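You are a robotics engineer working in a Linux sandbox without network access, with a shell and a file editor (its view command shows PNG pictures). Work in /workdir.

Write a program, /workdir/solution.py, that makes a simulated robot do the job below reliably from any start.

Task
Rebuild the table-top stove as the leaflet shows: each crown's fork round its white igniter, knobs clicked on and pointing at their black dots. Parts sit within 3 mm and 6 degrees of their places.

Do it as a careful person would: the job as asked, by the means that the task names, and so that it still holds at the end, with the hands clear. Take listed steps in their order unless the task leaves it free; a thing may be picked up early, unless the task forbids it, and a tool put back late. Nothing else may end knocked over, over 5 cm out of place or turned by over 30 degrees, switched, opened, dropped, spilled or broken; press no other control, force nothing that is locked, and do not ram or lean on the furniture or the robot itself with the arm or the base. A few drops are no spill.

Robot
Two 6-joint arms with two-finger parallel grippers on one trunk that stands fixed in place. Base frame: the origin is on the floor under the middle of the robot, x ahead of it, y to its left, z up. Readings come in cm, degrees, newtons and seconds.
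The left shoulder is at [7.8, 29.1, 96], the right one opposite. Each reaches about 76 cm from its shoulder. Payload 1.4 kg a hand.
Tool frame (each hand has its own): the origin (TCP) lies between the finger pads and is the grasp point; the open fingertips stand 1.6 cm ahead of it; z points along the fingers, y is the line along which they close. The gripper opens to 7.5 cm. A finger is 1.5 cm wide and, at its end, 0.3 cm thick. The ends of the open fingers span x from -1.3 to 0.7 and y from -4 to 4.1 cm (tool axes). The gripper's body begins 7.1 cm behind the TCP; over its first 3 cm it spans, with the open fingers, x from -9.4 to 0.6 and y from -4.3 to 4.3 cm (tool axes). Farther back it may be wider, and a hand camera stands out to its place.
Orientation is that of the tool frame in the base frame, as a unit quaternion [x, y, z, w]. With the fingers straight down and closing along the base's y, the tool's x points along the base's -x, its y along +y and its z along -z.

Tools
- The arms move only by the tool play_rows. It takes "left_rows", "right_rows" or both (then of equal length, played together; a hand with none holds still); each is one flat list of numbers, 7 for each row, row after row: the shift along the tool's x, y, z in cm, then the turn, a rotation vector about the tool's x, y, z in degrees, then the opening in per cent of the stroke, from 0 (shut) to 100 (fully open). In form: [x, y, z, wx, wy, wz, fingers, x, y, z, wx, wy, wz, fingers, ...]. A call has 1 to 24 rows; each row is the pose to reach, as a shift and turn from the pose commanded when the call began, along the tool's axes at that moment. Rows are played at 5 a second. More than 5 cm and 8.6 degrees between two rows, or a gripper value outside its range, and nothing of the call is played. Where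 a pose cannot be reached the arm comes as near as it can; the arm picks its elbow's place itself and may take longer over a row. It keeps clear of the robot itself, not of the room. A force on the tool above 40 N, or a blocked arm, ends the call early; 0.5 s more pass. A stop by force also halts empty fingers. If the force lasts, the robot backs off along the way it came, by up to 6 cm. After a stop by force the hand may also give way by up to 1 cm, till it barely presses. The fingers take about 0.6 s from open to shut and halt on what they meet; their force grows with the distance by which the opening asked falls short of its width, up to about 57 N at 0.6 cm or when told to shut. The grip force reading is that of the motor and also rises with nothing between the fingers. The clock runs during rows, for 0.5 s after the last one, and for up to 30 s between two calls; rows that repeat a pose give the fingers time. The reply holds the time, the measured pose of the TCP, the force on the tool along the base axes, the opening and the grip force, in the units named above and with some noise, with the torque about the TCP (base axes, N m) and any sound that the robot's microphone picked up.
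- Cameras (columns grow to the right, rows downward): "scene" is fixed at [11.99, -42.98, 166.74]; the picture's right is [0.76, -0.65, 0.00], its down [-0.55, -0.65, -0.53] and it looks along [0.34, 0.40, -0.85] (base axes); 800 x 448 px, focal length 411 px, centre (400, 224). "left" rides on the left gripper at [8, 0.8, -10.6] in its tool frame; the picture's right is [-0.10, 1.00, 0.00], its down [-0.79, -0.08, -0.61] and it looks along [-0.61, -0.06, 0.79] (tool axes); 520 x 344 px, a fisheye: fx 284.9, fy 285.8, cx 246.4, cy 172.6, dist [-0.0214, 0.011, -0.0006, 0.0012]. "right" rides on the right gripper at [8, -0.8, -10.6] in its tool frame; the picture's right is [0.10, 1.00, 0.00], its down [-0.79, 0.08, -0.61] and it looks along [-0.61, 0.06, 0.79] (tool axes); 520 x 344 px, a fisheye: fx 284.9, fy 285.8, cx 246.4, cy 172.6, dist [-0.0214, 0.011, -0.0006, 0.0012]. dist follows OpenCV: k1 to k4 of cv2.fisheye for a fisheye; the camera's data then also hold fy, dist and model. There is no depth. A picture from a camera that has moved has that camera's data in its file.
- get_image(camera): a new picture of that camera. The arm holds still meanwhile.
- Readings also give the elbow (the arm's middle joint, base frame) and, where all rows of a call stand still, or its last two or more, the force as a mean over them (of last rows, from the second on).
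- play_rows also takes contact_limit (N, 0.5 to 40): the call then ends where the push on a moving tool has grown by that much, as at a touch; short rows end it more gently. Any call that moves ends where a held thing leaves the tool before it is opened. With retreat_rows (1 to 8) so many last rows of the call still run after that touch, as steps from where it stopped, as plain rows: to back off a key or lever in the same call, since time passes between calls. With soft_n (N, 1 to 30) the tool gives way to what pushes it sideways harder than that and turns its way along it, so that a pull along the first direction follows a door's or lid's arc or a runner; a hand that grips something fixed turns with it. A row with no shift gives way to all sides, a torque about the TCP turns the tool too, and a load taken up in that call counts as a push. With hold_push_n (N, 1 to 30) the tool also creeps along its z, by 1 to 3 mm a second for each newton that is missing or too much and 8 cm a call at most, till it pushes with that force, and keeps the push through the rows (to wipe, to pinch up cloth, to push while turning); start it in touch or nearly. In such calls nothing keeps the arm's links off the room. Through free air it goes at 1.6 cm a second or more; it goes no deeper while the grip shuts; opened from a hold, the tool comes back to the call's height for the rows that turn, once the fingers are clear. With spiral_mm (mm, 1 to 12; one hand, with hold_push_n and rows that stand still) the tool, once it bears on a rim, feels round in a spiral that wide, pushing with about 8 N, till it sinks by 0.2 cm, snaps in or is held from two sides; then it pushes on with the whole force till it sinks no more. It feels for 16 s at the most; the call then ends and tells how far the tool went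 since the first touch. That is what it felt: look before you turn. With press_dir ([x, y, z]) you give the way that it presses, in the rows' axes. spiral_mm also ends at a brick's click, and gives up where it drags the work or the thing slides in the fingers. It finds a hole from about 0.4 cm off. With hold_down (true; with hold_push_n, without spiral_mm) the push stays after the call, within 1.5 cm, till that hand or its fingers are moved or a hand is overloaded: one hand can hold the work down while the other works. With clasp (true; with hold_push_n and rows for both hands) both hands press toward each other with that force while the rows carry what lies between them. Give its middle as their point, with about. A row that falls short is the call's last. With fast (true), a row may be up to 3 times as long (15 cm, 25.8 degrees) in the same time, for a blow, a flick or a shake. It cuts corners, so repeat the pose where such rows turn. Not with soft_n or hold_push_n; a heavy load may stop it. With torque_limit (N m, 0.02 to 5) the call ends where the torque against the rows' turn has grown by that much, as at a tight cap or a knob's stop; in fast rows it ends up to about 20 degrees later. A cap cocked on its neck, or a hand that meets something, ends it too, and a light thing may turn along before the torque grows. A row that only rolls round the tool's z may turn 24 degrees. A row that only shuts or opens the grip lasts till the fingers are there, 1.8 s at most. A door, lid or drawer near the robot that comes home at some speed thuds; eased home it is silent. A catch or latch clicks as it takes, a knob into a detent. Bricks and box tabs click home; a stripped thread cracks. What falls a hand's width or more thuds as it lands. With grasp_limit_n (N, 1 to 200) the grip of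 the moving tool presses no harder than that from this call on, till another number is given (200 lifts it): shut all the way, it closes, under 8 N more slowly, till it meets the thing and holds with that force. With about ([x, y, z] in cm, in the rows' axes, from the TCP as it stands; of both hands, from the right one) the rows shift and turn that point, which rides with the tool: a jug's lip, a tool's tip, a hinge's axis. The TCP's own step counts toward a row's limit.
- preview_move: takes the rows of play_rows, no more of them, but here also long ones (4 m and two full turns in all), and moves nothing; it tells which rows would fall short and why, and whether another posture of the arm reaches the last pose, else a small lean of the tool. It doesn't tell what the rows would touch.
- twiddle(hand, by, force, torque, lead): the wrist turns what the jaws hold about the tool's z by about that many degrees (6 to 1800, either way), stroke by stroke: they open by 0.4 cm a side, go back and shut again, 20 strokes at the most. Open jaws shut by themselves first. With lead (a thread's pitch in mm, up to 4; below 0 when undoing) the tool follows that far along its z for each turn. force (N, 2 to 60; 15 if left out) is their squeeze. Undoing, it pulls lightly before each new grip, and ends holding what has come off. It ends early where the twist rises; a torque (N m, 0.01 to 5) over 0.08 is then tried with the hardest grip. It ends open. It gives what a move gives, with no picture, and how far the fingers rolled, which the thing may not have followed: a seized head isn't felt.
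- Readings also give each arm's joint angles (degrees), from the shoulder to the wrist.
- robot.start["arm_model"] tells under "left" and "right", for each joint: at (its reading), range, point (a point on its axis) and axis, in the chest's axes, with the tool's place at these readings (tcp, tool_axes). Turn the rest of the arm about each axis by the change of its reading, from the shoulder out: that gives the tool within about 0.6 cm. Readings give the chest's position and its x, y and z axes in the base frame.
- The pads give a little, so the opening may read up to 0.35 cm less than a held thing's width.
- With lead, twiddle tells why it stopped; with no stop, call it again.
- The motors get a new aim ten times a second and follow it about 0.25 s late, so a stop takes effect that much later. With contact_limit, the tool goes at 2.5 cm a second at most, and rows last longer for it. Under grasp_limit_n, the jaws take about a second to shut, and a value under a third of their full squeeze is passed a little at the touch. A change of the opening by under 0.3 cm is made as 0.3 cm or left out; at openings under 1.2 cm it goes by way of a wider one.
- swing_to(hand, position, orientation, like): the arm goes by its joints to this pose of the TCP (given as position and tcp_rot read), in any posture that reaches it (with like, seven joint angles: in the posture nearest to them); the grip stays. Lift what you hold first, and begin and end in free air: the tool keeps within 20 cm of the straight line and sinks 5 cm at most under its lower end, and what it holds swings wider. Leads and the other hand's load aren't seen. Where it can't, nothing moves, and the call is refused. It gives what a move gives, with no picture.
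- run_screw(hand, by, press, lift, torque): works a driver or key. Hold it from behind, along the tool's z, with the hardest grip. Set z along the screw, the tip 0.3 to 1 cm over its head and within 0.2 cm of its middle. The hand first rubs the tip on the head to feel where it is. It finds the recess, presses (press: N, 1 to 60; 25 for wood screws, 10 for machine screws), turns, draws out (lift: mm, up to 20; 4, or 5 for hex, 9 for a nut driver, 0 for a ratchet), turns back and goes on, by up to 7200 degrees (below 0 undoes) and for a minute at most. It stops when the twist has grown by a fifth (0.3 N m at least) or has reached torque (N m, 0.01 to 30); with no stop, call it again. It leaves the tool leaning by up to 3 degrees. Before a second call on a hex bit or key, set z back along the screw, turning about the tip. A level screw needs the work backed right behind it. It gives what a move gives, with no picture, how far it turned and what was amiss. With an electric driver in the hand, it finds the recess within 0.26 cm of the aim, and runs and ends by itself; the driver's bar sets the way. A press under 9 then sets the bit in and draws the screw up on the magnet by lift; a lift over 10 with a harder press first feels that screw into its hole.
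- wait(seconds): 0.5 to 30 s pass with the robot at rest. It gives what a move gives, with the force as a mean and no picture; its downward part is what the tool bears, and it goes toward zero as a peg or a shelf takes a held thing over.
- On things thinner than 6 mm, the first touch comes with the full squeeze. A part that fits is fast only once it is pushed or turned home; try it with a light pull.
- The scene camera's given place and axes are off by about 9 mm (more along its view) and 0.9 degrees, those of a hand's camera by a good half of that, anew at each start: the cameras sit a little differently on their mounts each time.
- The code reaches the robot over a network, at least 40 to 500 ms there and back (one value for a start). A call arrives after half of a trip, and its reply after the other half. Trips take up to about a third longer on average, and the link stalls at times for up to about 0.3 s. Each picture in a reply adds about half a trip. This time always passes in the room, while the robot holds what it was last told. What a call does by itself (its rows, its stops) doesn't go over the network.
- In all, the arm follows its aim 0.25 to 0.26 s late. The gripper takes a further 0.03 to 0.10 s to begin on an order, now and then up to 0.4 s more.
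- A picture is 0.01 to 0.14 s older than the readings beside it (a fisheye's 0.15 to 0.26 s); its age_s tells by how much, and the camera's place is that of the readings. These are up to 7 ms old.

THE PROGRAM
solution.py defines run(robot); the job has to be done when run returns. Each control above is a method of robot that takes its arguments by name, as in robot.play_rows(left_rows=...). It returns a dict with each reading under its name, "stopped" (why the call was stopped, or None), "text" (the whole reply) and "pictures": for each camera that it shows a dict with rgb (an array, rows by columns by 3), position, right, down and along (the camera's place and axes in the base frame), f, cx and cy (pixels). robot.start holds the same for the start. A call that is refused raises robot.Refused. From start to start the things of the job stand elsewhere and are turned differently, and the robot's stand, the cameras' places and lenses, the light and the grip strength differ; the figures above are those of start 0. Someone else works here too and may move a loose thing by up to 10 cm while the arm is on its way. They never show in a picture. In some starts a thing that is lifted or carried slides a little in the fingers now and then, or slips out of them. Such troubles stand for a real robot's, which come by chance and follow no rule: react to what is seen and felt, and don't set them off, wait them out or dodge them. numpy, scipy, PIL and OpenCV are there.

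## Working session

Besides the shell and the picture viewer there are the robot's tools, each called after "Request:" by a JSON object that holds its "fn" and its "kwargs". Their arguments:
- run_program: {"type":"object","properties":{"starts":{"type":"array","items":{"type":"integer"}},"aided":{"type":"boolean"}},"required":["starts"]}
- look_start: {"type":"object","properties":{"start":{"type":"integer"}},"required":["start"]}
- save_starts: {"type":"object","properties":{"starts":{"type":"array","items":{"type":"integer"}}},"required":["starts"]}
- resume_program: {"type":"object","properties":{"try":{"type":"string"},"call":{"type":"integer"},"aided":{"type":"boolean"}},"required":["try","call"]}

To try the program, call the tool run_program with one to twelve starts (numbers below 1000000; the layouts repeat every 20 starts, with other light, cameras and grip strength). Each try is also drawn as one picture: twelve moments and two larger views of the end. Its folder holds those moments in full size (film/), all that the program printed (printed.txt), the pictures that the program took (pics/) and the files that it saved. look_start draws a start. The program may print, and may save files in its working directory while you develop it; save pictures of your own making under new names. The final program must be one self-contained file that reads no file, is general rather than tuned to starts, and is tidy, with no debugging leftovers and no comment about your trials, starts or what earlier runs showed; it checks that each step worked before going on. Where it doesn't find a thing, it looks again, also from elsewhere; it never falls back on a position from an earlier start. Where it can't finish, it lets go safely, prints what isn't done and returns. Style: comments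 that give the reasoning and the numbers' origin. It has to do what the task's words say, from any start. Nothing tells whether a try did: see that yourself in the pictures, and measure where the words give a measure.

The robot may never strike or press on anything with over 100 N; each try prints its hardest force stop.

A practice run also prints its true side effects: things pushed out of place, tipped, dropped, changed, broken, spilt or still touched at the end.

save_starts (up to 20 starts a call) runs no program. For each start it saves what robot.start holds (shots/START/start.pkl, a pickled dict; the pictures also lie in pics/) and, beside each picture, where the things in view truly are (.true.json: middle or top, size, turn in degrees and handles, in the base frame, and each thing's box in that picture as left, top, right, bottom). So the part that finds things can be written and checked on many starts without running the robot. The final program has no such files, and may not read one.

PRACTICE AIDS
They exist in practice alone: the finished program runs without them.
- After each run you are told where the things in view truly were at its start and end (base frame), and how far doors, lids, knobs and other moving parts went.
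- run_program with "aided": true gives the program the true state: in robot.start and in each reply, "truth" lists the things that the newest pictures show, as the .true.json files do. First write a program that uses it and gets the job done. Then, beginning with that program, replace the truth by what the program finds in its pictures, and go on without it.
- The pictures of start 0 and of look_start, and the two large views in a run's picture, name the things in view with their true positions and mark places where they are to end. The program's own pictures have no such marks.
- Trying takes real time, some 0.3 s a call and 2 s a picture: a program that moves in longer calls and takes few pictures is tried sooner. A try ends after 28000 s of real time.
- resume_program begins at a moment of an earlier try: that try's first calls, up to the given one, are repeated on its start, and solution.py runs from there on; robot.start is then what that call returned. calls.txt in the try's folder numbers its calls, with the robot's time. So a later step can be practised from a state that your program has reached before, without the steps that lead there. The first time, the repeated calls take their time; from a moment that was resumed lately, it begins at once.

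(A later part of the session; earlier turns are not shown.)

```bash
cd /workdir && cat src/20_vision.py src/25_parts.py
```

```text
# ----------------------------------------------------------------------------------------------
# Pictures, and fitting shapes to their edges.
# ----------------------------------------------------------------------------------------------

FAINT_STEP = 5.0  # grey levels per pixel: above the grain of the wood and of the cameras


class View:
    """A picture with its lens, and what is known of the camera's place."""

    def __init__(self, picture):
        self.image = picture['rgb'].astype(np.float32)
        self.focal = np.array([picture['f'], picture.get('fy', picture['f'])])
        self.centre = np.array([picture['cx'], picture['cy']])
        self.bend = picture.get('dist') if picture.get('model') == 'fisheye' else None
        axes = np.array([picture['right'], picture['down'], picture['along']]).T
        self.told = pose(picture['position'], Rotation.from_matrix(axes).as_matrix())
        self.room = None    # the stove's frame as seen from the camera
        self.blockers = []  # (shape, pose in the camera's frame) of what may hide a thing
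        smooth = cv2.GaussianBlur(self.image, (0, 0), 0.8)
        gy, gx = np.gradient(smooth, axis=(0, 1))
        tensor = np.stack([(gx * gx).sum(2), (gx * gy).sum(2), (gy * gy).sum(2)], axis=2)
        # Direction and strength of the edges; the strength levels off, so that faint edges count too.
        self.grain = tensor / (tensor[..., :1] + tensor[..., 2:] + FAINT_STEP ** 2)

    def without(self, parts):
        """The same view, with these parts not counted as hiding anything."""
        view, shapes = copy.copy(self), [part.shape for part in parts]
        view.blockers = [blocker for blocker in self.blockers if blocker[0] not in shapes]
        return view

    def pixels(self, points):
        """Where points in the camera's frame show."""
        x, z = points[..., :2], points[..., 2:]
        if self.bend is None:
            return x / np.maximum(z, 1e-3) * self.focal + self.centre
        r = norm(x)[..., None] + 1e-9
        t = np.arctan2(r, z)
        t = t * np.polyval([*self.bend[::-1], 1], np.minimum(t, 1.3) ** 2)
        return x * t / r * self.focal + self.centre

    def inside(self, uv, margin):
        size = np.array(self.image.shape[1::-1])
        return ((uv > margin) & (uv < size - 1 - margin)).all(-1)

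    def sample(self, uv, image=None):
        flat = uv.reshape(-1, uv.shape[-2], 2).astype(np.float32)
        image = self.image if image is None else image
        out = cv2.remap(image, flat[..., 0], flat[..., 1], cv2.INTER_LINEAR, borderMode=cv2.BORDER_REPLICATE)
        return out.reshape(uv.shape[:-1] + image.shape[2:])

    def free(self, points, but=None, grow=0.15):
        """Which points (camera's frame) are in the picture and not behind something."""
        free = self.inside(self.pixels(points), 4)
        for shape, T in self.blockers:
            if shape is not but and free.any():
                back = inverse(T)
                free[free] = ~shape.hides(back[:3, 3], carry(back, points[free]), grow)
        return free

    def visible_edges(self, shape, T):
        """The samples of a shape, at T in the camera's frame, that can be seen."""
        eye = inverse(T)[:3, 3]
        P, tangents = shape.edges(eye)
        keep = self.free(carry(T, P), but=shape)
        keep[keep] = ~shape.hides(eye, P[keep], -0.02)
        P, tangents = P[keep], tangents[keep]
        uv = self.pixels(carry(T, P))
        along = unit(self.pixels(carry(T, P + 0.01 * tangents)) - uv)
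        return P, uv, along[:, ::-1] * (1, -1)

    def colours(self, points):
        """The logarithms of red, green and blue at points (camera's frame), and which of them show."""
        return np.log(self.sample(self.pixels(points)) + 8), self.free(points)

    def ring_scores(self, area, z, templates, cell=0.2):
        """The places on a level plane where the edges run in circles, for each set of radii.

        area is (x from, x to, y from, y to). Gives lists of (score, x, y), the best first.
        """
        x, y = np.meshgrid(np.arange(*area[:2], 4 * cell), np.arange(*area[2:], 4 * cell), indexing='ij')
        points = carry(self.room, np.stack([x, y, np.full_like(x, z)], axis=2))
        free = self.free(points.reshape(-1, 3)).reshape(x.shape)
        rows, columns = np.indices((4 * x.shape[0] - 3, 4 * x.shape[1] - 3), np.float32) / 4
        uv, free = (cv2.remap(a.astype(np.float32), columns, rows, cv2.INTER_LINEAR) for a in (self.pixels(points), free))
        (ux, vx), (uy, vy) = (np.moveaxis(np.gradient(uv, axis=k), 2, 0) for k in (0, 1))
        xx, xy, yy = np.moveaxis(self.sample(uv, self.grain), 2, 0)
        a = xx * ux * ux + 2 * xy * ux * vx + yy * vx * vx
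        b = xx * ux * uy + xy * (ux * vy + uy * vx) + yy * vx * vy
        c = xx * uy * uy + 2 * xy * uy * vy + yy * vy * vy
        strength = (xx + yy) / (a + c + 1e-9) * (free > 0.9)
        found = []
        for radii in templates:
            half = int(1.15 * max(radii) / cell) + 3
            dx, dy = (np.indices((2 * half + 1,) * 2) - half) * cell
            ring = sum(np.exp(-0.5 * ((np.hypot(dx, dy) - r) / max(0.6 * cell, 0.05 * r)) ** 2) / r for r in radii)
            angle = 2 * np.arctan2(dy, dx)
            score = (cv2.filter2D((a - c) * strength, -1, ring * np.cos(angle), borderType=cv2.BORDER_CONSTANT)
                     + cv2.filter2D(2 * b * strength, -1, ring * np.sin(angle), borderType=cv2.BORDER_CONSTANT)) / ring.sum()
            i, j = np.nonzero((score == cv2.dilate(score, np.ones((15, 15)))) & (score > 0.15))
            found.append(sorted(zip(score[i, j], area[0] + i * cell, area[2] + j * cell), reverse=True))
        return found

    def steps_across(self, uv, normals, reach):
        """Colour steps on a line of +-reach pixels across each sample: offsets and heights."""
        s = np.arange(-reach - 2, reach + 2.01, 0.5)
        line = uv[:, None] + s[:, None] * normals[:, None]
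        along = normals[:, None, ::-1] * (1, -1)
        colours = sum(self.sample(line + k * along) for k in (-1.2, 0, 1.2)) / 3
        slope = gaussian_filter1d(colours, 1.3, axis=1, order=1) * 2
        g = norm(slope)
        before, here, after = g[:, 2:-4], g[:, 3:-3], g[:, 4:-2]
        peak = (here > before) & (here >= after)
        offset = s[3:-3] + 0.25 * (before - after) / np.minimum(before - 2 * here + after, -1e-6)
        best = np.argsort(-here * peak, axis=1)[:, :max(2, int(reach * 0.6))]
        rows = np.arange(len(uv))[:, None]
        return (offset * peak)[rows, best], (here * peak)[rows, best]


class Match:
    """What fit() found: the parameters, their covariance, and how well the edges bear them out."""

    def __init__(self, x, covariance, support, count, score):
        self.x, self.covariance, self.support, self.count, self.score = x, covariance, support, count, score


def gather(terms, x, reach):
    """Edge candidates near each visible sample, and how the samples move with the parameters."""
    J, offsets, weights, owners = [], [], [], []
    for i, (view, shape, place) in enumerate(terms):
        P, uv, normals = view.visible_edges(shape, place(x))
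        if not len(P):
            continue
        J.append(np.stack([((view.pixels(carry(place(x + d), P)) - uv) * normals).sum(1) / 1e-3
                           for d in np.eye(len(x)) * 1e-3], axis=1))
        offset, height = view.steps_across(uv, normals, reach)
        offsets.append(offset)
        weights.append(height ** 2 / (height ** 2 + FAINT_STEP ** 2))
        owners.append(np.full(len(P), i))
    return [np.concatenate(a) for a in (J, offsets, weights, owners)] if J else None


def settle(J, offsets, weights, pull, x, starts, widths):
    """Soft matching of samples to candidates, from several starts at once, each narrowed at its own rate."""
    d = starts - x
    for width in widths:
        miss = offsets - (d @ J.T)[..., None]
        near = weights * np.exp(-0.5 * (miss / width[:, None, None]) ** 2)
        total = near.sum(-1) + 0.25
        noise = 3 * np.maximum(width[:, None], 1.0) ** 2  # neighbouring samples err together
        H = (J.T * (near.sum(-1) / total / noise)[:, None]) @ J + pull
        g = ((near * offsets).sum(-1) / total / noise) @ J - pull @ x
        d = np.linalg.solve(H, g[..., None])[..., 0]
    score = np.log(total / 0.25).sum(1) - 0.5 * (((x + d) @ pull) * (x + d)).sum(1)
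    best = score.argmax()
    return x + d[best], H[best], near[best].max(-1), score[best]


def fit(terms, prior, reach=8, tries=12):
    """Fits parameters x, zero but for the prior (covariance or deviations), to edges in pictures.

    Each term is (view, shape, place), where place(x) is the shape's pose in the camera's frame.
    """
    prior = np.diag(np.square(prior)) if np.ndim(prior) == 1 else prior
    pull = np.linalg.inv(prior)
    x = np.zeros(len(pull))
    for wide in (True, False, False):
        found = gather(terms, x, reach if wide else 3)
        if found is None:
            return Match(x, prior, np.zeros(len(terms)), np.zeros(len(terms)), 0.0)
        J, offsets, weights, owners = found
        starts, widths = x[None], np.array([[1.0], [0.8], [0.7], [0.7]])
        if wide:
            starts = np.random.default_rng(0).standard_normal((tries, len(x))) @ np.linalg.cholesky(prior).T
            starts *= np.minimum(1, 0.5 * reach / (np.sqrt(((starts @ J.T) ** 2).mean(1, keepdims=True)) + 1e-9))
            starts[0] = 0
            # A wide match reaches far, but is drawn off by shadows beside faint edges.
            widths = np.geomspace(np.geomspace(max(reach / 3.5, 1.0), 1.2, tries), 0.8, 10)
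        x, H, near, score = settle(J, offsets, weights, pull, x, starts, widths)
    count = np.bincount(owners, minlength=len(terms))
    support = np.bincount(owners, near, len(terms)) / np.maximum(count, 1)
    return Match(x, np.linalg.inv(H), support, count, score)


# ----------------------------------------------------------------------------------------------
# The kinds of part, and finding them in a picture.
# ----------------------------------------------------------------------------------------------

class Kind:
    """What the parts of one kind share; the subclasses hold the figures for each family.

    tips is the height over the part's foot at which the fingers end, seat the x and z of its foot
    when it is home, and entries the heights over the seat at which it can catch on something.
    weight (N) is reckoned from how far the arm sags under it.
    """

    period = 360      # the turn about its axis after which a part looks the same; 0 for any turn
    fork = 0.0        # how far something stands out beyond the radius
    inset = 0.0       # how far from the axis, towards the hand, the fingers take it
    skews = (0,)      # angles by which the closing fingers may have to swing it into line
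    approach = 0.8    # gap between the part and each open finger
    least = 0.55      # share of its edges that a picture has to bear out
    stray = 0.0       # how far from its axis the search for circles may put it

    def __init__(self, name, radius, rings, shape):
        self.name, self.radius, self.rings, self.shape = name, radius, rings, shape
        self.width = 2 * radius  # between the fingers
        self.body = Shape()
        self.body.lathe(0, 0, [(radius, 0), (radius, self.ring_height)], ())
        # A part that has fallen on its head counts as a kind of its own.
        self.proper, self.rest = self, np.eye(4)
        other = self.overturned = copy.copy(self)
        other.name, other.rest = f'overturned {name}', pose((0, 0, self.height), turn(x=180))
        other.shape = Posed(shape, other.rest)

    def home(self, station):
        return upright(self.seat[0], station, self.seat[1])

    def skin(self, eye):
        """Points on the part that show its own colour to an eye at this place."""
        facing = bearing(eye) + np.linspace(-65, 65, 9)
        return np.array([self.radius * level(a) + (0, 0, share * self.height) for a in facing for share in (0.2, 0.85)]
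                        + [0.78 * self.radius * level(a) + (0, 0, self.height) for a in range(0, 360, 30)])

    def centred(self, view, place):
        """The place near this one at which the part's skin shows most of its own colour."""
        T = view.room @ place
        shifts = np.array([(x, y, 0) for x in np.arange(-8, 9) for y in np.arange(-8, 9)]) * self.stray / 8
        points = shifts[:, None] + self.skin(inverse(T)[:3, 3])
        colours, shows = view.colours(carry(T, points.reshape(-1, 3)))
        value = colours @ self.colour
        value = np.where(shows, value, np.median(value)).reshape(len(shifts), -1).mean(1)
        return place @ pose(shifts[np.argmax(value - 0.01 * norm(shifts))])

    def tint(self, view, T):
        """The part's colour over that of its surroundings, as logarithms, or None if either is hidden."""
        own, shows = view.colours(carry(T, self.skin(inverse(T)[:3, 3])))
        around, clear = view.colours(carry(T, [(self.radius + 1.8) * level(a) for a in range(0, 360, 15)]))
        return np.median(own[shows], 0) - np.median(around[clear], 0) if min(shows.sum(), clear.sum()) >= 4 else None

    def best_turn(self, view, T):
        """The turn about the part's axis at which its fork, mark or bars show, and how plainly they do."""
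        yaws = np.arange(0, self.period, 3.0)
        points = np.vstack([carry(upright(0, 0, 0, yaw) @ self.rest, self.marker()) for yaw in yaws])
        colours, shows = view.colours(carry(T, points))
        shows &= ~self.body.hides(inverse(T)[:3, 3], points, 0)
        if not shows.any():
            return 0.0, 0.0
        value = colours @ self.marker_colour
        # A turn that hides the marker scores 0, and so wins if the marker shows nowhere.
        score = (np.clip(value - np.median(value[shows]) - 0.12, -0.15, 0.5) * shows).reshape(len(yaws), -1).mean(1)
        best = gaussian_filter1d(score, 1.0, mode='wrap').argmax()
        return yaws[best], score[best]

    def upside_down(self, view, T):
        return False

    def grip(self, heading, tilt, skew=0):
        """The tool's pose in the part's frame for taking it with this heading and tilt."""
        axes = leaning(heading + skew, tilt)
        # Upright pads take a part by their middle, those at 45 degrees right over their lowest corner.
        back = self.inset + 0.7 * max(0.0, 1 - tilt / 45)
        return pose((0, 0, self.tips) - back * level(heading) - axes @ FINGER_CORNER, axes)

    def grip_cost(self, heading):
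        """The cost of taking it with this heading in its own frame."""
        return 0.0


class Crown(Kind):
    height, ring_height, fork, tips, weight = CROWN_HEIGHT, CROWN_HEIGHT, 1.3, 0.5, 0.8
    seat, entries = (BURNER_X, PLATE_TOP), (1.53, 0.78)  # the igniter comes first, then the boss
    marker_colour = (1, 0, -1)  # brass is yellower than wood
    tipping = 120               # it balances on its edge at 105 to 112 degrees

    def marker(self):
        return np.array([(-self.radius - x, y, 0.3) for x in (0.35, 0.65, 0.95) for y in (-0.55, 0.55)])

    def upside_down(self, view, T):
        """Its slots lie in the upper half of its wall, and make that half 2 to 8 times as uneven as the other."""
        arc = np.array([self.radius * level(a) for a in bearing(inverse(T)[:3, 3]) + np.arange(-50, 51, 2)])
        uneven = []
        for z in (0.45, 1.15):
            colours, shows = view.colours(carry(T, arc + (0, 0, z)))
            ripple = np.abs(colours[:, 0] - gaussian_filter1d(colours[:, 0], 3))
            uneven.append(0.01 + np.median(ripple * shows))
        return uneven[0] > 1.5 * uneven[1]

    def grip_cost(self, heading):
        # At 90 degrees a finger would close on the fork. To be tipped over, it needs the fork towards the hand.
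        aside = abs(wrap(heading, 180 if self.proper is self else 360))
        return 0.0 if aside < 40 else 2.0 if aside < 50 else np.inf

    def coloured(self, red, green, blue):
        return red - blue > 0.25 and red - green < 0.4


class Disc(Kind):
    height, ring_height, period, tips, weight = 1.2, 1.0, 0, 0.22, 0.6
    seat, entries = (BURNER_X, PLATE_TOP + CROWN_HEIGHT - SPIGOT), (SPIGOT,)
    least = 0.63   # so plain a shape is easily mimicked
    tipping = 106  # it balances on its edge at 95 degrees

    def __init__(self, name, radius, spigot):
        super().__init__(name, radius, (radius,), disc_shape(radius, spigot))
        self.spigot = Posed(spigot_shape(spigot), self.overturned.rest)

    def upside_down(self, view, T):
        """A spigot shows half of its edges or more; the shine on a disc's top mimics 0.4 at most."""
        terms = [(view, shape, lambda x: T @ step(x)) for shape in (self.overturned.shape, self.spigot)]
        match = fit(terms, (0.5, 0.5, 0.1, 1, 1, 0.01), 8, 16)
        return match.count[1] > 20 and match.support[1] > 0.45

    def skin(self, eye):
        return np.array([share * self.radius * level(a) + (0, 0, 1.1) for a in range(0, 360, 30) for share in (0.3, 0.7)])

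    def coloured(self, red, green, blue):
        return green < -0.35 and red - blue < 0.15 or red - blue < -0.15


class Support(Kind):
    height, ring_height, period, inset, tips, approach, weight = 4.2, 0.71, 90, 4.8, 2.6, 1.2, 2.2
    skews = (0, -15, 15, -30, 30)
    seat, entries = (BURNER_X, 0.0), (PLATE_TOP,)
    stray, colour, marker_colour = 2.8, (0, -1, 0), (0, -0.5, 0)  # black all over

    def __init__(self, *figures):
        super().__init__(*figures)
        self.width = 0.6  # it is taken by one of its four bars

    def marker(self):
        return np.array([r * level(a) + (0, 0, 3.75) for r in (3, 4, 5, 5.7) for a in (45, 135, 225, 315)])

    def grip_cost(self, heading):
        return 0.0 if abs(wrap(heading - 45, 90)) < 1 else np.inf

    def skin(self, eye):
        return np.array([5.75 * level(a) + (0, 0, 0.4) for a in range(0, 360, 10)])

    def coloured(self, red, green, blue):
        return green < -0.7


class Knob(Kind):
    height, ring_height, tips, weight = 2.4, 2.34, 0.8, 0.1
    seat, entries = (SPINDLE_X, 0.18), (1.18,)
    stray, colour, marker_colour = 2.0, (1, -1, 0), (0, 1, 0)  # red, with a white mark

    def marker(self):
        return np.array([(x, 0, 2.475) for x in (0.5, 0.75, 1.0, 1.25)])

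    def coloured(self, red, green, blue):
        return red - green > 0.4


SIZES = ('large', 'medium', 'small')
CROWNS = [Crown(f'{size} crown', radius, (radius, hole), crown_shape(radius, hole))
          for size, radius, hole in zip(SIZES, CROWN_RADII, (1.57, 1.21, 0.855))]
DISCS = [Disc(f'{size} disc', radius, spigot)
         for size, radius, spigot in zip(SIZES, (2.925, 2.478, 2.03), (1.52, 1.17, 0.81))]
SUPPORT = Support('pan support', 6.1, (5.4, 6.1), support_shape())
KNOB = Knob('knob', 1.745, (1.615,), knob_shape())
KINDS = [*CROWNS, *DISCS, SUPPORT, KNOB]
PART_SEEN = 0.38  # share of a part's edges: a right fit finds 0.46 or more, one on bare wood 0.35 at most
TABLE = (-29, 33, -48, 48)  # the table's top round the stove, with a few cm to spare


class Part:
    """A part at a pose in the stove's frame, and how well a picture bore that out."""

    def __init__(self, kind, place):
        self.kind, self.place = kind, place
        self.shape = copy.copy(kind.shape)  # its own, so that it is not taken to hide itself
        self.support, self.shown, self.distance, self.turn_seen = 1.0, 1.0, 0.0, True

    def at(self, place):
        part = copy.copy(self)
        part.place = place
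        return part

    def level(self):
        return upright(*self.place[:3, 3], yaw_of(self.place))

    def on_table(self):
        return self.place[2, 3] < -STOVE_HEIGHT / 2

    def apart(self, other):
        return norm(self.place[:2, 3] - other.place[:2, 3])

    def overlaps(self, other):
        return self.apart(other) < 0.8 * (self.kind.radius + other.kind.radius)

    def misfit(self, target):
        """How far it is off a pose: sideways, in height, in lean and in turn."""
        off, period = inverse(target) @ self.place, self.kind.period
        return norm(off[:2, 3]), off[2, 3], lean_of(off), wrap(yaw_of(off), period) if period else 0.0

    def learn(self, new):
        """Takes over what a later look tells, unless that was from much farther away."""
        if 0.75 * new.distance < self.distance or new.turn_seen > self.turn_seen:
            # Of the turns that look the same it keeps the nearest, as a planned grip is tied to it.
            turned = new.misfit(self.level())[3] if new.turn_seen >= self.turn_seen else 0.0
            self.place = upright(*new.place[:3, 3], yaw_of(self.place) + turned)
            self.distance, self.turn_seen = new.distance, self.turn_seen or new.turn_seen
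            if new.kind is not self.kind:
                self.kind, self.shape = new.kind, new.shape


def refine(view, part, prior, reach, tries=40):
    """The part as fitted near its pose. prior is over shifts and turns along the part's own axes."""
    T = view.room @ part.place
    match = fit([(view, part.shape, lambda x: T @ step(x))], prior, reach, tries)
    part = part.at(part.place @ step(match.x))
    part.support, part.distance = match.support[0], norm(T[:3, 3])
    part.shown = view.free(carry(T @ step(match.x), part.shape.points[::2]), but=part.shape).mean()
    return part


def aligned(view, part):
    """The part as fitted at the turn at which its marker shows."""
    if part.kind.period:
        yaw, plain = part.kind.best_turn(view, view.room @ part.place)
        part = refine(view, part.at(part.place @ upright(0, 0, 0, yaw)), (0.2, 0.2, 0.1, 0.3, 0.3, 2), 4, 12)
        part.turn_seen = plain > 0.08
    return part


def standing(view, kind, place):
    """The part that stands near this pose, at any turn and either way up, or None if the colours there are wrong."""
    tint = kind.tint(view, view.room @ place)
    if tint is None or not kind.coloured(*tint):
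        return None
    prior = (0.4, 0.4, 0.1, 0.3, 0.3, 0.01)
    part = refine(view, Part(kind, place), prior, 6, 16)
    if part.support > PART_SEEN and kind.upside_down(view, view.room @ part.place):
        part = refine(view, Part(kind.overturned, upright(*part.place[:2, 3], place[2, 3])), prior, 8, 16)
    return aligned(view, part)


def detect(view, z=-STOVE_HEIGHT, area=TABLE, kinds=KINDS):
    """All parts that a picture shows standing at this height, near and steeply enough to tell their sizes apart."""
    eye, found = inverse(view.room)[:3, 3], []
    farthest = min(52, (eye[2] - z) / np.sin(np.radians(20)))
    for ring_height in {kind.ring_height for kind in kinds}:
        family = [kind for kind in kinds if kind.ring_height == ring_height]
        for kind, spots in zip(family, view.ring_scores(area, z + ring_height, [kind.rings for kind in family])):
            near = [upright(x, y, z) for _, x, y in spots if norm(eye - (x, y, z)) < farthest]
            near = near[:14] + [kind.centred(view, place) for place in near[:6] if kind.stray]
            found += [standing(view, kind, place) for place in near]
    parts = []
    for part in sorted((p for p in found if p and p.support > p.kind.least and p.shown > 0.5),
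                       key=lambda p: -p.support - (p.kind is SUPPORT)):
        if not any(part.overlaps(other) for other in parts):
            parts.append(part)
    return parts
```

```bash
cd /workdir && cat src/30_arm.py src/40_plan.py
```

```text
# ----------------------------------------------------------------------------------------------
# An arm: its soft joints, its camera, and what the pictures teach about its errors.
# ----------------------------------------------------------------------------------------------

STIFFNESS = np.array([80, 80, 80, 10, 10, 10])             # N m per radian, measured by pressing
FRICTION = np.array([0.14, 0.45, 0.45, 0.25, 0.17, 0.25])  # degrees by which a joint trails its aim
STROKE = 7.5
ROW_SHIFT, ROW_TURN = 3.5, 7.0                             # well under what a row may take
BLOCKED = (2.5, 6.0)                                       # the tool's lag (cm, degrees): twice the most in free air
STAND = (17, 88)                                           # front and top of the robot's stand, by preview_move
HAND = hand_points(STROKE)

# What stands between the joint readings and the fingers' pose in the stove's frame: the stove's
# x, y, z and yaw, each joint's offset, the hand's offset, and a rest that changes from pose to pose.
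UNKNOWNS = np.array([60, 0, 78.75, 0, 0, 0, 0, 0, 0, 0, 0.2, 0, -0.35, 0, 0, 0, 0, 0, 0, 0, 0, 0])
DOUBTS = np.array([8, 10, 1, 5, 2, 2, 2, 2, 2, 2, 0.4, 0.4, 0.4, 1.5, 1.5, 1.5, 0.12, 0.12, 0.12, 0.3, 0.3, 0.3])
STOVE_SEEN = 0.46  # share of the stove's edges: a right fit finds 0.5 to 0.8, a wrong one about 0.3


class Setback(Exception):
    """A step did not work out; the message says what was seen or felt."""


class Arm:
    def __init__(self, robot, name):
        self.robot, self.name, self.side = robot, name, 1 if name == 'left' else -1
        self.read(robot.start)
        self.aim, self.adrift = self.q, True  # the commanded joint angles; whether they are only guessed
        self.sag, self.winding, self.opening = np.zeros(6), np.zeros(6), 100.0
        self.unknowns, self.covariance = UNKNOWNS.astype(float), np.diag(DOUBTS ** 2)
        self.held = self.taken = None  # a Part, its place in the tool's frame; its place there at the grasp
        self.clicked = False           # whether a click was heard since the grasp
        self.oriented = False          # whether it knows where the stove stands
        self.mishaps = []              # the tool's poses at setbacks
        self.mount, self.mount_seen = None, -1.0  # the camera's pose in the tool's frame; how well that is borne out
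        self.fit_mount(View(robot.start['pictures'][name]))

    def read(self, reply):
        name = self.name
        self.told = pose(reply[f'{name}_position'], Rotation.from_quat(reply[f'{name}_tcp_rot']).as_matrix())
        self.width = reply[f'{name}_width']
        # The angles come rounded to 0.1 degrees; the position, read to 0.1 mm, sharpens them.
        q = np.delete(reply[f'{name}_joint angles'], 2)
        J, miss = jacobian(self.side, q)[:3], unstep(inverse(forward(self.side, q)) @ self.told)[:3]
        self.q = q + J.T @ np.linalg.solve(J @ J.T + 0.02 * np.eye(3), miss)

    def tool(self, q=None, change=0.0):
        """The fingers' true pose in the stove's frame, now or at other joint readings."""
        u = self.unknowns + change
        return inverse(upright(*u[:4])) @ forward(self.side, (self.q if q is None else q) + u[4:10]) @ step(u[10:16] + u[16:])

    def turret(self):
        """The place of its first joint in the stove's frame."""
        return carry(inverse(upright(*self.unknowns[:4])), turret(self.side))

    def solve(self, goals):
        """Joint readings for poses in the stove's frame, the reach left over, and the margin to the joints' ends.

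        Nearness to the robot's stand counts as such a margin too, at 3 degrees for a cm.
        """
        u = self.unknowns
        tools = upright(*u[:4]) @ goals @ inverse(step(u[10:16] + u[16:]))
        q, spare = joints_for(self.side, tools)
        q = q - u[4:10]
        clear = ((carry(tools, HAND[0])[..., ::2] - STAND).max(-1) - HAND[1]).min(-1)
        return q, spare, np.minimum(np.minimum(q - LOWEST, HIGHEST - q).min(-1), 3 * clear)

    def reaches(self, goal):
        _, spare, margin = self.solve(goal)
        return spare > 0.25 and margin > 1.5

    def joints(self, goal):
        if not self.reaches(goal):
            raise Setback(f'the {self.name} arm cannot reach {goal[:3, 3].round(1)}')
        return self.solve(goal)[0]

    # Moving

    def play(self, path):
        """Takes the aim through these joint angles, with rows in between where a step is too long."""
        aims = [self.aim]
        for q in np.clip(path, LOWEST + 0.5, HIGHEST - 0.5):
            aims += list(np.linspace(aims[-1], q, 2 + int(self.rows_between(aims[-1], q) / 1.15))[1:])
        for rows in np.array_split(aims[1:], -(-len(aims[1:]) // 24)):
            back, before = inverse(forward(self.side, self.aim)), self.q
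            numbers = [float(x) for q in rows for x in (*unstep(back @ forward(self.side, q)), self.opening)]
            try:
                reply = self.robot.play_rows(**{f'{self.name}_rows': numbers})
            except self.robot.Refused as refusal:
                raise Setback(f'a move was refused: {refusal}')
            self.read(reply)
            self.forget(norm(self.q - before))
            self.aim = rows[-1]
            self.clicked |= any(sound in reply['text'] for sound in ('snap', 'click'))
            if reply['stopped'] or 'out of reach' in reply['text']:
                self.aim, self.winding, self.adrift = self.q, np.zeros(6), True
                raise Setback(f"the {self.name} arm did not get there: {reply['stopped'] or 'out of reach'}")

    def rows_between(self, a, b):
        change = unstep(inverse(forward(self.side, a)) @ forward(self.side, b))
        return max(norm(change[:3]) / ROW_SHIFT, norm(change[3:]) / ROW_TURN)

    def rows_along(self, curve, pace):
        """Shares of the way along curve(0..1) for rows at an even speed, easing in and out."""
        s = np.linspace(0, 1, 25)
        q = [curve(share) for share in s]
        length = np.cumsum([0] + [self.rows_between(a, b) + 1e-6 for a, b in zip(q, q[1:])]) / pace
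        ease = [0.25, 0.6] if length[-1] < 5 else [0.15, 0.3, 0.5, 0.75]
        speeds = np.r_[ease, np.ones(max(0, int(np.ceil(length[-1] - 2 * sum(ease))))), ease[::-1]]
        return np.interp(np.cumsum(speeds) / speeds.sum() * length[-1], length, s)

    def swing(self, q):
        """Goes to joint angles in free air. Unlike rows, this sets the aim outright."""
        T = forward(self.side, q)
        try:
            self.read(self.robot.swing_to(hand=self.name, position=T[:3, 3].tolist(), like=np.insert(q, 2, 0).tolist(),
                                          orientation=Rotation.from_matrix(T[:3, :3]).as_quat().tolist()))
        except self.robot.Refused as refusal:
            raise Setback(f'a swing was refused: {refusal}')
        self.aim, self.adrift = q, False

    def wound(self, q, forces):
        """By how much each joint's aim has to lead it to put forces (N, stove's axes) on the held part."""
        J = jacobian(self.side, q)
        levers = np.degrees(J[:3].T) + np.cross(J[3:].T, self.held.place[:3, 3])
        return np.degrees(np.asarray(forces, float) @ self.tool(q)[:3, :3] @ levers.T / 100 / STIFFNESS)

    def follow(self, curve, pace=1.0, free=True):
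        """Moves along a curve of joint readings, aiming beyond it by what friction, load and sag hold back."""
        first, last = self.aim - curve(0.0), self.sag + FRICTION * np.tanh((curve(1.0) - curve(0.5)) / 0.1)
        if self.held:
            last += self.wound(curve(1.0), (0, 0, self.held.kind.weight))
        self.winding = np.zeros(6)
        self.play([curve(s) + first + (last - first) * min(1.0, 3 * s) for s in self.rows_along(curve, pace)])
        if free:
            lag = self.aim - self.q - last
            if (norm((jacobian(self.side, self.q) @ lag).reshape(2, 3)) > BLOCKED).any():
                self.play([self.q + self.sag])
                raise Setback(f'something holds the {self.name} arm back')
            self.sag = np.clip(self.sag + 0.4 * np.clip(lag, -1, 1), -1.2, 1.2)

    def move(self, goal, tolerance=None, upward=0.4, pace=0.4, free=True):
        """Moves the fingers straight to a pose, then corrects till they are read within tolerance of it."""
        start, q = self.tool(), self.joints(goal)
        twist = unstep(inverse(start) @ goal)
        self.follow(lambda s: self.solve(start @ step(s * twist))[0], pace, free)
        for _ in range(3 if tolerance else 0):
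            miss = self.tool()[:3, 3] - goal[:3, 3]
            if norm(miss * (1, 1, upward)) < tolerance:
                break
            self.play([self.aim + np.clip(q - self.q, -1.5, 1.5)])

    def press(self, forces):
        """Pushes with each of these forces in turn (N, stove's axes), on top of the aim without a push.

        Offsetting the aim along the push would make the soft arm skid, so each joint is wound up
        by just the torque that the force asks of it.
        """
        windings = self.wound(self.q, forces)
        slack, self.winding = self.aim - self.winding, windings[-1]
        self.play(slack + windings)

    def fingers(self, width):
        opening = float(np.clip(100 * width / STROKE, 0, 100))
        if opening != self.opening:
            self.opening = opening
            self.play([self.aim, self.aim])

    def grips(self, kind):
        """Whether the opening is that of this kind of part; the pads give by up to 0.35 cm."""
        return self.opening == 0 and -0.5 < self.width - kind.width < 0.25

    # Looking

    def fit_mount(self, view):
        """Finds the camera's place on the hand from the outlines of the open fingers."""
        outlines, told = finger_outlines(self.width), inverse(view.told) @ self.told
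        # Their long edges run side by side and are easily mixed up, so it begins from several guesses.
        for guess in itertools.product((0, -0.6, 0.6), (0, -0.6, 0.6), (0, -1.2, 1.2)):
            if self.mount_seen < 0.8:  # a right fit finds 0.7 to 0.9 of the edges, a wrong one about 0.5
                back = pose(guess) @ told
                match = fit([(view, outlines, lambda x: step(x) @ back)], (0.6,) * 3 + (0.5,) * 3, 20, 90)
                if match.support[0] > self.mount_seen:
                    self.mount, self.mount_seen = inverse(step(match.x) @ back), match.support[0]

    def forget(self, travel):
        """Lets the pose-bound rest of the errors fade as the joints travel (degrees)."""
        keep = np.r_[np.ones(16), np.full(6, np.exp(-travel / 30 - 0.05))]
        drift = (1 - keep[-1] ** 2) * np.r_[np.full(4, 0.02), np.full(6, 0.05), np.zeros(6), DOUBTS[16:]] ** 2
        self.unknowns *= keep
        self.covariance = self.covariance * np.outer(keep, keep) + np.diag(drift)

    def doubt(self):
        """The covariance of the tool's pose along its own axes, and the gain from there to the unknowns."""
        back = inverse(self.tool())
        H = np.stack([unstep(back @ self.tool(change=d)) for d in np.eye(len(UNKNOWNS)) * 0.01], axis=1) / 0.01
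        spread = H @ self.covariance @ H.T
        return spread, self.covariance @ H.T @ np.linalg.inv(spread)

    def believe(self, tool):
        """Changes the unknowns in the likeliest way that puts the tool at this pose."""
        for _ in range(3):
            self.unknowns += self.doubt()[1] @ unstep(inverse(self.tool()) @ tool)

    def dress(self, view, tool, things):
        """Tells a view where it was taken from and what stands in it."""
        hand = inverse(self.mount)
        view.room = hand @ inverse(tool)
        view.blockers = [(hand_shape(self.width), hand), (STOVE, view.room), (LEAFLET, view.room)]
        view.blockers += [(part.shape, view.room @ part.place) for part in things]
        if self.held:
            view.blockers.append((self.held.shape, hand @ self.held.place))

    def fit_stove(self, view, tool, things, prior, reach, tries, marks=()):
        """Fits the tool's pose to the edges of the stove, and of those parts that are to serve as marks."""
        self.dress(view, tool, things)
        return fit([(view, shape, lambda x, place=place: inverse(tool @ step(x) @ self.mount) @ place)
                    for shape, place in [(STOVE, np.eye(4)), *((part.shape, part.place) for part in marks)]], prior, reach, tries)

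    def find_stove(self, view, things):
        """Looks for the burner plates all over the table, and takes the pose that fits the stove best."""
        def improve(tool, station):
            # The plate's place in the picture is known, the turn about it is not.
            pivot = inverse(tool) @ upright(BURNER_X, station, 0)
            H = np.stack([unstep(pivot @ step(d) @ inverse(pivot)) for d in np.diag((0.8, 0.8, 1, 3, 3, 4))], axis=1)
            match = self.fit_stove(view, tool, things, H @ H.T, 22, 32, [part for part in things if not part.on_table()])
            return match.support @ match.count / max(400, match.count.sum()), tool @ step(match.x), station

        tool = self.tool()
        self.dress(view, tool, [])
        view.blockers = view.blockers[:1]
        plates = view.ring_scores((-22, 28, -36, 36), PLATE_TOP, [(4.9, 5.3, 5.7)])[0][:6]
        found = [improve(upright(BURNER_X, station, 0, yaw) @ pose((-x, -y, 0)) @ tool, station)
                 for (_, x, y), station, yaw in itertools.product(plates, STATIONS, (-4, 4))]
        for count in (6, 3):
            found = [improve(*guess[1:]) for guess in sorted(found, key=lambda guess: -guess[0])[:count]]
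        support, tool, _ = max(found, key=lambda guess: guess[0], default=(0, None, 0))
        self.oriented = support > STOVE_SEEN and self.mount_seen > 0.6
        if self.oriented:
            self.covariance[:4, :4] += np.diag(DOUBTS[:4] ** 2)
            self.believe(tool)

    def fix(self, view, things):
        """Learns the hand's pose from the stove in a picture or, if too little of that shows, from parts on the table."""
        spread, gain = self.doubt()
        for widen, reach, tries in ((1, 10, 24), (3, 30, 100)):
            match = self.fit_stove(view, self.tool(), things, widen ** 2 * spread, reach, tries)
            if match.count[0] > 110 and match.support[0] > STOVE_SEEN:
                self.believe(self.tool() @ step(match.x))
                self.covariance += gain @ (match.covariance - spread) @ gain.T
                break
        else:
            if match.count[0] > 300 and match.support[0] < 0.8 * STOVE_SEEN:
                self.oriented = False
                raise Setback('the stove is not where it was')
            # Loose parts may have been moved, so they have to fit well and don't lessen the doubt.
            marks = [part for part in things if part.on_table() and norm((view.room @ part.place)[:3, 3]) < 35]
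            match = self.fit_stove(view, self.tool(), things, 9 * spread, 30, 100, marks)
            if match.count[1:].sum() > 60 and match.support @ match.count > 0.55 * match.count.sum():
                self.believe(self.tool() @ step(match.x))
        self.dress(view, self.tool(), things)

    def hold(self, part, place):
        self.held, self.taken, self.clicked = part.at(place), place, False

    def fit_load(self, view):
        """Finds how the held part sits in the fingers. Tells whether it could."""
        def near(place, prior, reach, tries):
            # Between two flat pads a part can slide along them and turn, but hardly move across them.
            along = unit(np.cross((0, 1, 0), place[:3, 2]))
            pads = pose((0, 0, 0.5), np.c_[along, (0, 1, 0), np.cross(along, (0, 1, 0))])
            rest = inverse(pads) @ place
            match = fit([(view, self.held.shape, lambda x: inverse(self.mount) @ pads @ step(x) @ rest)], prior, reach, tries)
            return match.support[0], pads @ step(match.x) @ rest

        # A dark part hardly stands out from the fingers and glare can drown a knob's mark, so the pose
        # at the grasp counts till a slide fits plainly better. A part slides by its weight, downwards,
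        # and does not spin about its own axis; along the line of sight the picture tells little.
        firm = (0.04, 0.07, 0.08, 0.6, 1.2, 1.8)
        support, place = near(self.taken, firm, 6, 8)
        if support < 0.72:
            slid = near(self.taken, (0.06, 0.1, 0.5, 1, 8, 0.3), 24, 80)[1]
            other, moved = near(slid, firm, 6, 8)
            if other > max(support + 0.08, 0.5):
                support, place, self.taken = other, moved, slid
        self.held.place, self.held.support = place, support
        return support > 0.35

    def picture(self):
        """A picture is a quarter of a second old when it comes, so the arm has to have come to rest before."""
        self.read(self.robot.wait(seconds=0.5))
        return View(self.robot.get_image(camera=self.name)['pictures'][self.name])


# ----------------------------------------------------------------------------------------------
# Planning. The burners lie so far out that the fingers have to tilt forward to reach them, and a
# part must be taken with the tilt and the side that its seat will ask for. Where that can't be
# done as the part lies, it is first set down elsewhere or turned, or passed to the other arm.
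# ----------------------------------------------------------------------------------------------

HEADINGS, TILTS = np.arange(0, 360, 15), np.r_[0:40:5, 40:66:2]
HOVER = 4.5    # over a grip: the fingers then clear every part, and the camera sees the part well
REGRASP = 5.0  # the cost of setting a part down on the way
SPOTS = ([(x, y) for x in (-20, -17) for y in range(-28, 29, 4)]
         + [(x, y) for x in (-12, -6, 0) for y in (-35, -30, -26, 26, 30, 35)])  # where parts may be set down
TABLE_TOP = (-24, 30, -42, 42)


class Obstacles:
    """All that stands on the table, as upright blocks with round corners."""

    def __init__(self, parts):
        # x, y, half length, half width, corner radius, top: the table, the stove and the leaflet.
        # The leaflet stands up to 2.5 cm to one side of the stove's middle, and slides at a light touch.
        blocks = [(20, 0, 43, 200, 5, -STOVE_HEIGHT), (-0.15, 0, 10.3, 20.9, 0.5, 0), (24, 0, 10, 22, 2, 24)]
        for y in STATIONS:
            blocks += [(BURNER_X, y, 0, 0, 5.33, PLATE_TOP), (SPINDLE_X, y, 0, 0, 0.3, 1.36)]
        for part in parts:
            x, y, z = part.place[:3, 3]
            blocks.append((x, y, 0, 0, part.kind.radius, z + part.kind.height))
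            if part.kind.fork:
                blocks.append((*carry(part.place, (-part.kind.radius - 0.6, 0, 0))[:2], 0, 0, 0.9, z + 0.5))
        self.blocks = np.array(blocks)

    def gaps(self, points):
        """The distances from points (..., 3) to each block."""
        b = self.blocks
        aside = norm(np.maximum(np.abs(points[..., None, :2] - b[:, :2]) - b[:, 2:4], 0)) - b[:, 4]
        above = points[..., None, 2] - b[:, 5]
        return np.where((aside > 0) & (above > 0), np.hypot(aside, above), np.maximum(aside, above))

    def round_hand(self, tools, width, floor=-np.inf):
        """The room round the hand at these poses. The fingers may come near what is lower than floor."""
        points, radii = hand_points(width)
        gaps = self.gaps(carry(tools, points)) - radii[:, None]
        return np.where((radii[:, None] == 0) & (self.blocks[:, 5] < floor), np.inf, gaps).min((-1, -2))

    def round_sight(self, tools, floor):
        """The room round the camera's line of sight to the fingertips, from all that is higher than floor."""
        gaps = self.gaps(carry(tools, np.linspace(CAMERA, FINGER_CORNER, 7)[1:-1]))
        return gaps[..., self.blocks[:, 5] > floor].min((-1, -2))

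    def round_part(self, kind, place):
        """The room beside a part that stands at this pose, whatever its turn."""
        higher = self.blocks[:, 5] > place[2, 3] + 0.1
        return self.gaps(place[:3, 3] - (0, 0, 50))[higher].min() - kind.radius - kind.fork

    def round_load(self, part, tools):
        """The room under a held part with the hand at these poses."""
        rim = carry(part.place, [r * (part.kind.radius + part.kind.fork) * level(a) for a in range(0, 360, 30) for r in (0.5, 1)])
        return self.gaps(carry(tools, rim)).min((-1, -2))


def grip_costs(arm, kind, place, obstacles, grips):
    """How awkward it is for this arm to hold a part at this pose with each grip; inf if it can't."""
    tools = place @ grips
    (q, spare, margin), (_, spare_over, margin_over) = arm.solve(tools), arm.solve(shifted(tools, (0, 0, HOVER)))
    spare, margin = np.minimum(spare, spare_over), np.minimum(margin, margin_over)
    can = (spare > 0.45) & (margin > 4)
    room, sight = np.zeros((2, *can.shape))
    room[can] = obstacles.round_hand(tools[can], kind.width + 2 * kind.approach, place[2, 3] + 0.6)
    sight[can] = obstacles.round_sight(tools[can], place[2, 3] + 0.6)
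    # A stretched arm leaves no play for a part that has slid, and a tilted hand sees it only flatly.
    tilt = 180 - np.degrees(np.arccos(np.clip(tools[..., 2, 2], -1, 1)))
    cost = (1.5 * np.maximum(0, 2.5 - spare) + 0.1 * np.maximum(0, 15 - margin) + 4 * np.maximum(0, 1.6 - room)
            + (tilt / 35) ** 2 + 0.8 * np.maximum(0, tilt - 52) + 3 * np.clip(0.8 - sight, 0, 1)
            + (q[..., 5] / 110) ** 2 + (q[..., 0] / 45) ** 2)
    for mishap in arm.mishaps:  # what went wrong once is better tried another way
        alike = (tools[..., :3, :3] * mishap[:3, :3]).sum((-1, -2)) > 1 + 2 * np.cos(np.radians(12))
        cost += 2.5 * (alike & (norm(tools[..., :2, 3] - mishap[:2, 3]) < 3))
    return np.where(can & (room > 0.35), cost, np.inf)


def spots_for(part, obstacles, wanted=2.0):
    """Places on the table to set this part down, its own among them, each with a cost. wanted is the room round it."""
    spots = []
    for x, y in [part.place[:2, 3], *SPOTS]:
        spot = upright(x, y, -STOVE_HEIGHT)
        room = obstacles.round_part(part.kind, spot)
        edge = min(x - TABLE_TOP[0], TABLE_TOP[1] - x, y - TABLE_TOP[2], TABLE_TOP[3] - y) - part.kind.radius
        if room > 0.5 and edge > 0:
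            spots.append((spot, 0.04 * norm(spot[:2, 3] - part.place[:2, 3]) + max(0, wanted - room) + 0.3 * max(0, 1.5 * wanted - edge) ** 1.5))
    return spots


def tippings(part, arm, obstacles, tilts):
    """Where to let go of an overturned part, pitched past its edge, so that it falls on its foot.

    Gives the cost and the tool's pose for each of these tilts of the grip.
    """
    kind, (points, radii) = part.kind, hand_points(part.kind.width)

    def release(heading, tilt):
        axes = leaning(heading, tilt - kind.tipping)
        # As low as the back of the hand allows; the part falls towards the hand, by most of its radius.
        height = max(kind.radius + 0.6, 1.3 - ((points - FINGER_CORNER) @ axes[2] - radii).min())
        return pose((0, 0, height) - 0.7 * kind.radius * level(heading) - axes @ FINGER_CORNER, axes)

    releases = np.array([[release(heading, tilt) for tilt in tilts] for heading in HEADINGS])
    spots = spots_for(part, obstacles, 5.0) or [(part.level(), np.inf)]
    costs = np.vstack([grip_costs(arm, kind, spot, obstacles, releases) + cost for spot, cost in spots])
    return costs.min(0), np.vstack([spot @ releases for spot, _ in spots])[costs.argmin(0), np.arange(len(tilts))]


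class Plan:
    """The next move of a part: which arm takes it how, and where it goes."""

    def __init__(self, cost, part, arm, heading, tilt, skew, target, final):
        self.cost, self.part, self.arm, self.tilt, self.target, self.final = cost, part, arm, tilt, target, final
        self.taking, self.holding = part.kind.grip(heading, tilt, skew), part.kind.grip(heading, tilt)


def plan_for(part, home, arms, obstacles):
    """The cheapest way to bring a part home, or else onto its foot, with one stop on the way at most. Or None."""
    kind, count = part.kind, len(HEADINGS)
    grips = np.array([[[kind.grip(heading, tilt, skew) for tilt in TILTS] for heading in HEADINGS] for skew in kind.skews])
    sides = np.array([kind.grip_cost(heading) for heading in HEADINGS])[:, None]
    turned = (np.arange(count)[:, None] + np.arange(count)) % count

    def costs(place):
        """Indexed by arm, by the part's turn from this pose, by heading and by tilt."""
        return np.array([grip_costs(arm, kind, place, obstacles, grips[0])[turned] for arm in arms])

    def cheapest(total, target, final):
        a, k, h, t = np.unravel_index(total.argmin(), total.shape)
        return Plan(total.min(), part, arms[a], HEADINGS[h], TILTS[t], kind.skews[takes[a, :, h, t].argmin()],
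                    target @ upright(0, 0, 0, HEADINGS[k]), final)

    takes = np.array([grip_costs(arm, kind, part.level(), obstacles, grips) for arm in arms])
    takes += np.abs(kind.skews)[:, None, None] / 6 + sides
    take = takes.min(1, keepdims=True)
    if kind.proper is kind:
        seat = 2 * costs(home)  # the seat asks for more care than the table
        seat[:, HEADINGS % (kind.period or 1) != 0] = np.inf
    else:
        seat = np.array([tippings(part, arm, obstacles, TILTS)[0] for arm in arms])[:, None, None]
        seat[..., TILTS > 52] = np.inf  # from lower still, the camera can't tell how far off the part is
    plans = [cheapest(take + seat, home, True)]
    if plans[0].cost > seat.min() + REGRASP:
        for spot, cost in spots_for(part, obstacles):
            stop = costs(spot)
            onward = (stop + sides + seat.min(1, keepdims=True)).min((0, 2, 3))
            plans.append(cheapest(take + 0.5 * stop + (onward + cost + REGRASP)[:, None, None], spot, False))
    best = min(plans, key=lambda plan: plan.cost)
    return best if np.isfinite(best.cost) else None
```

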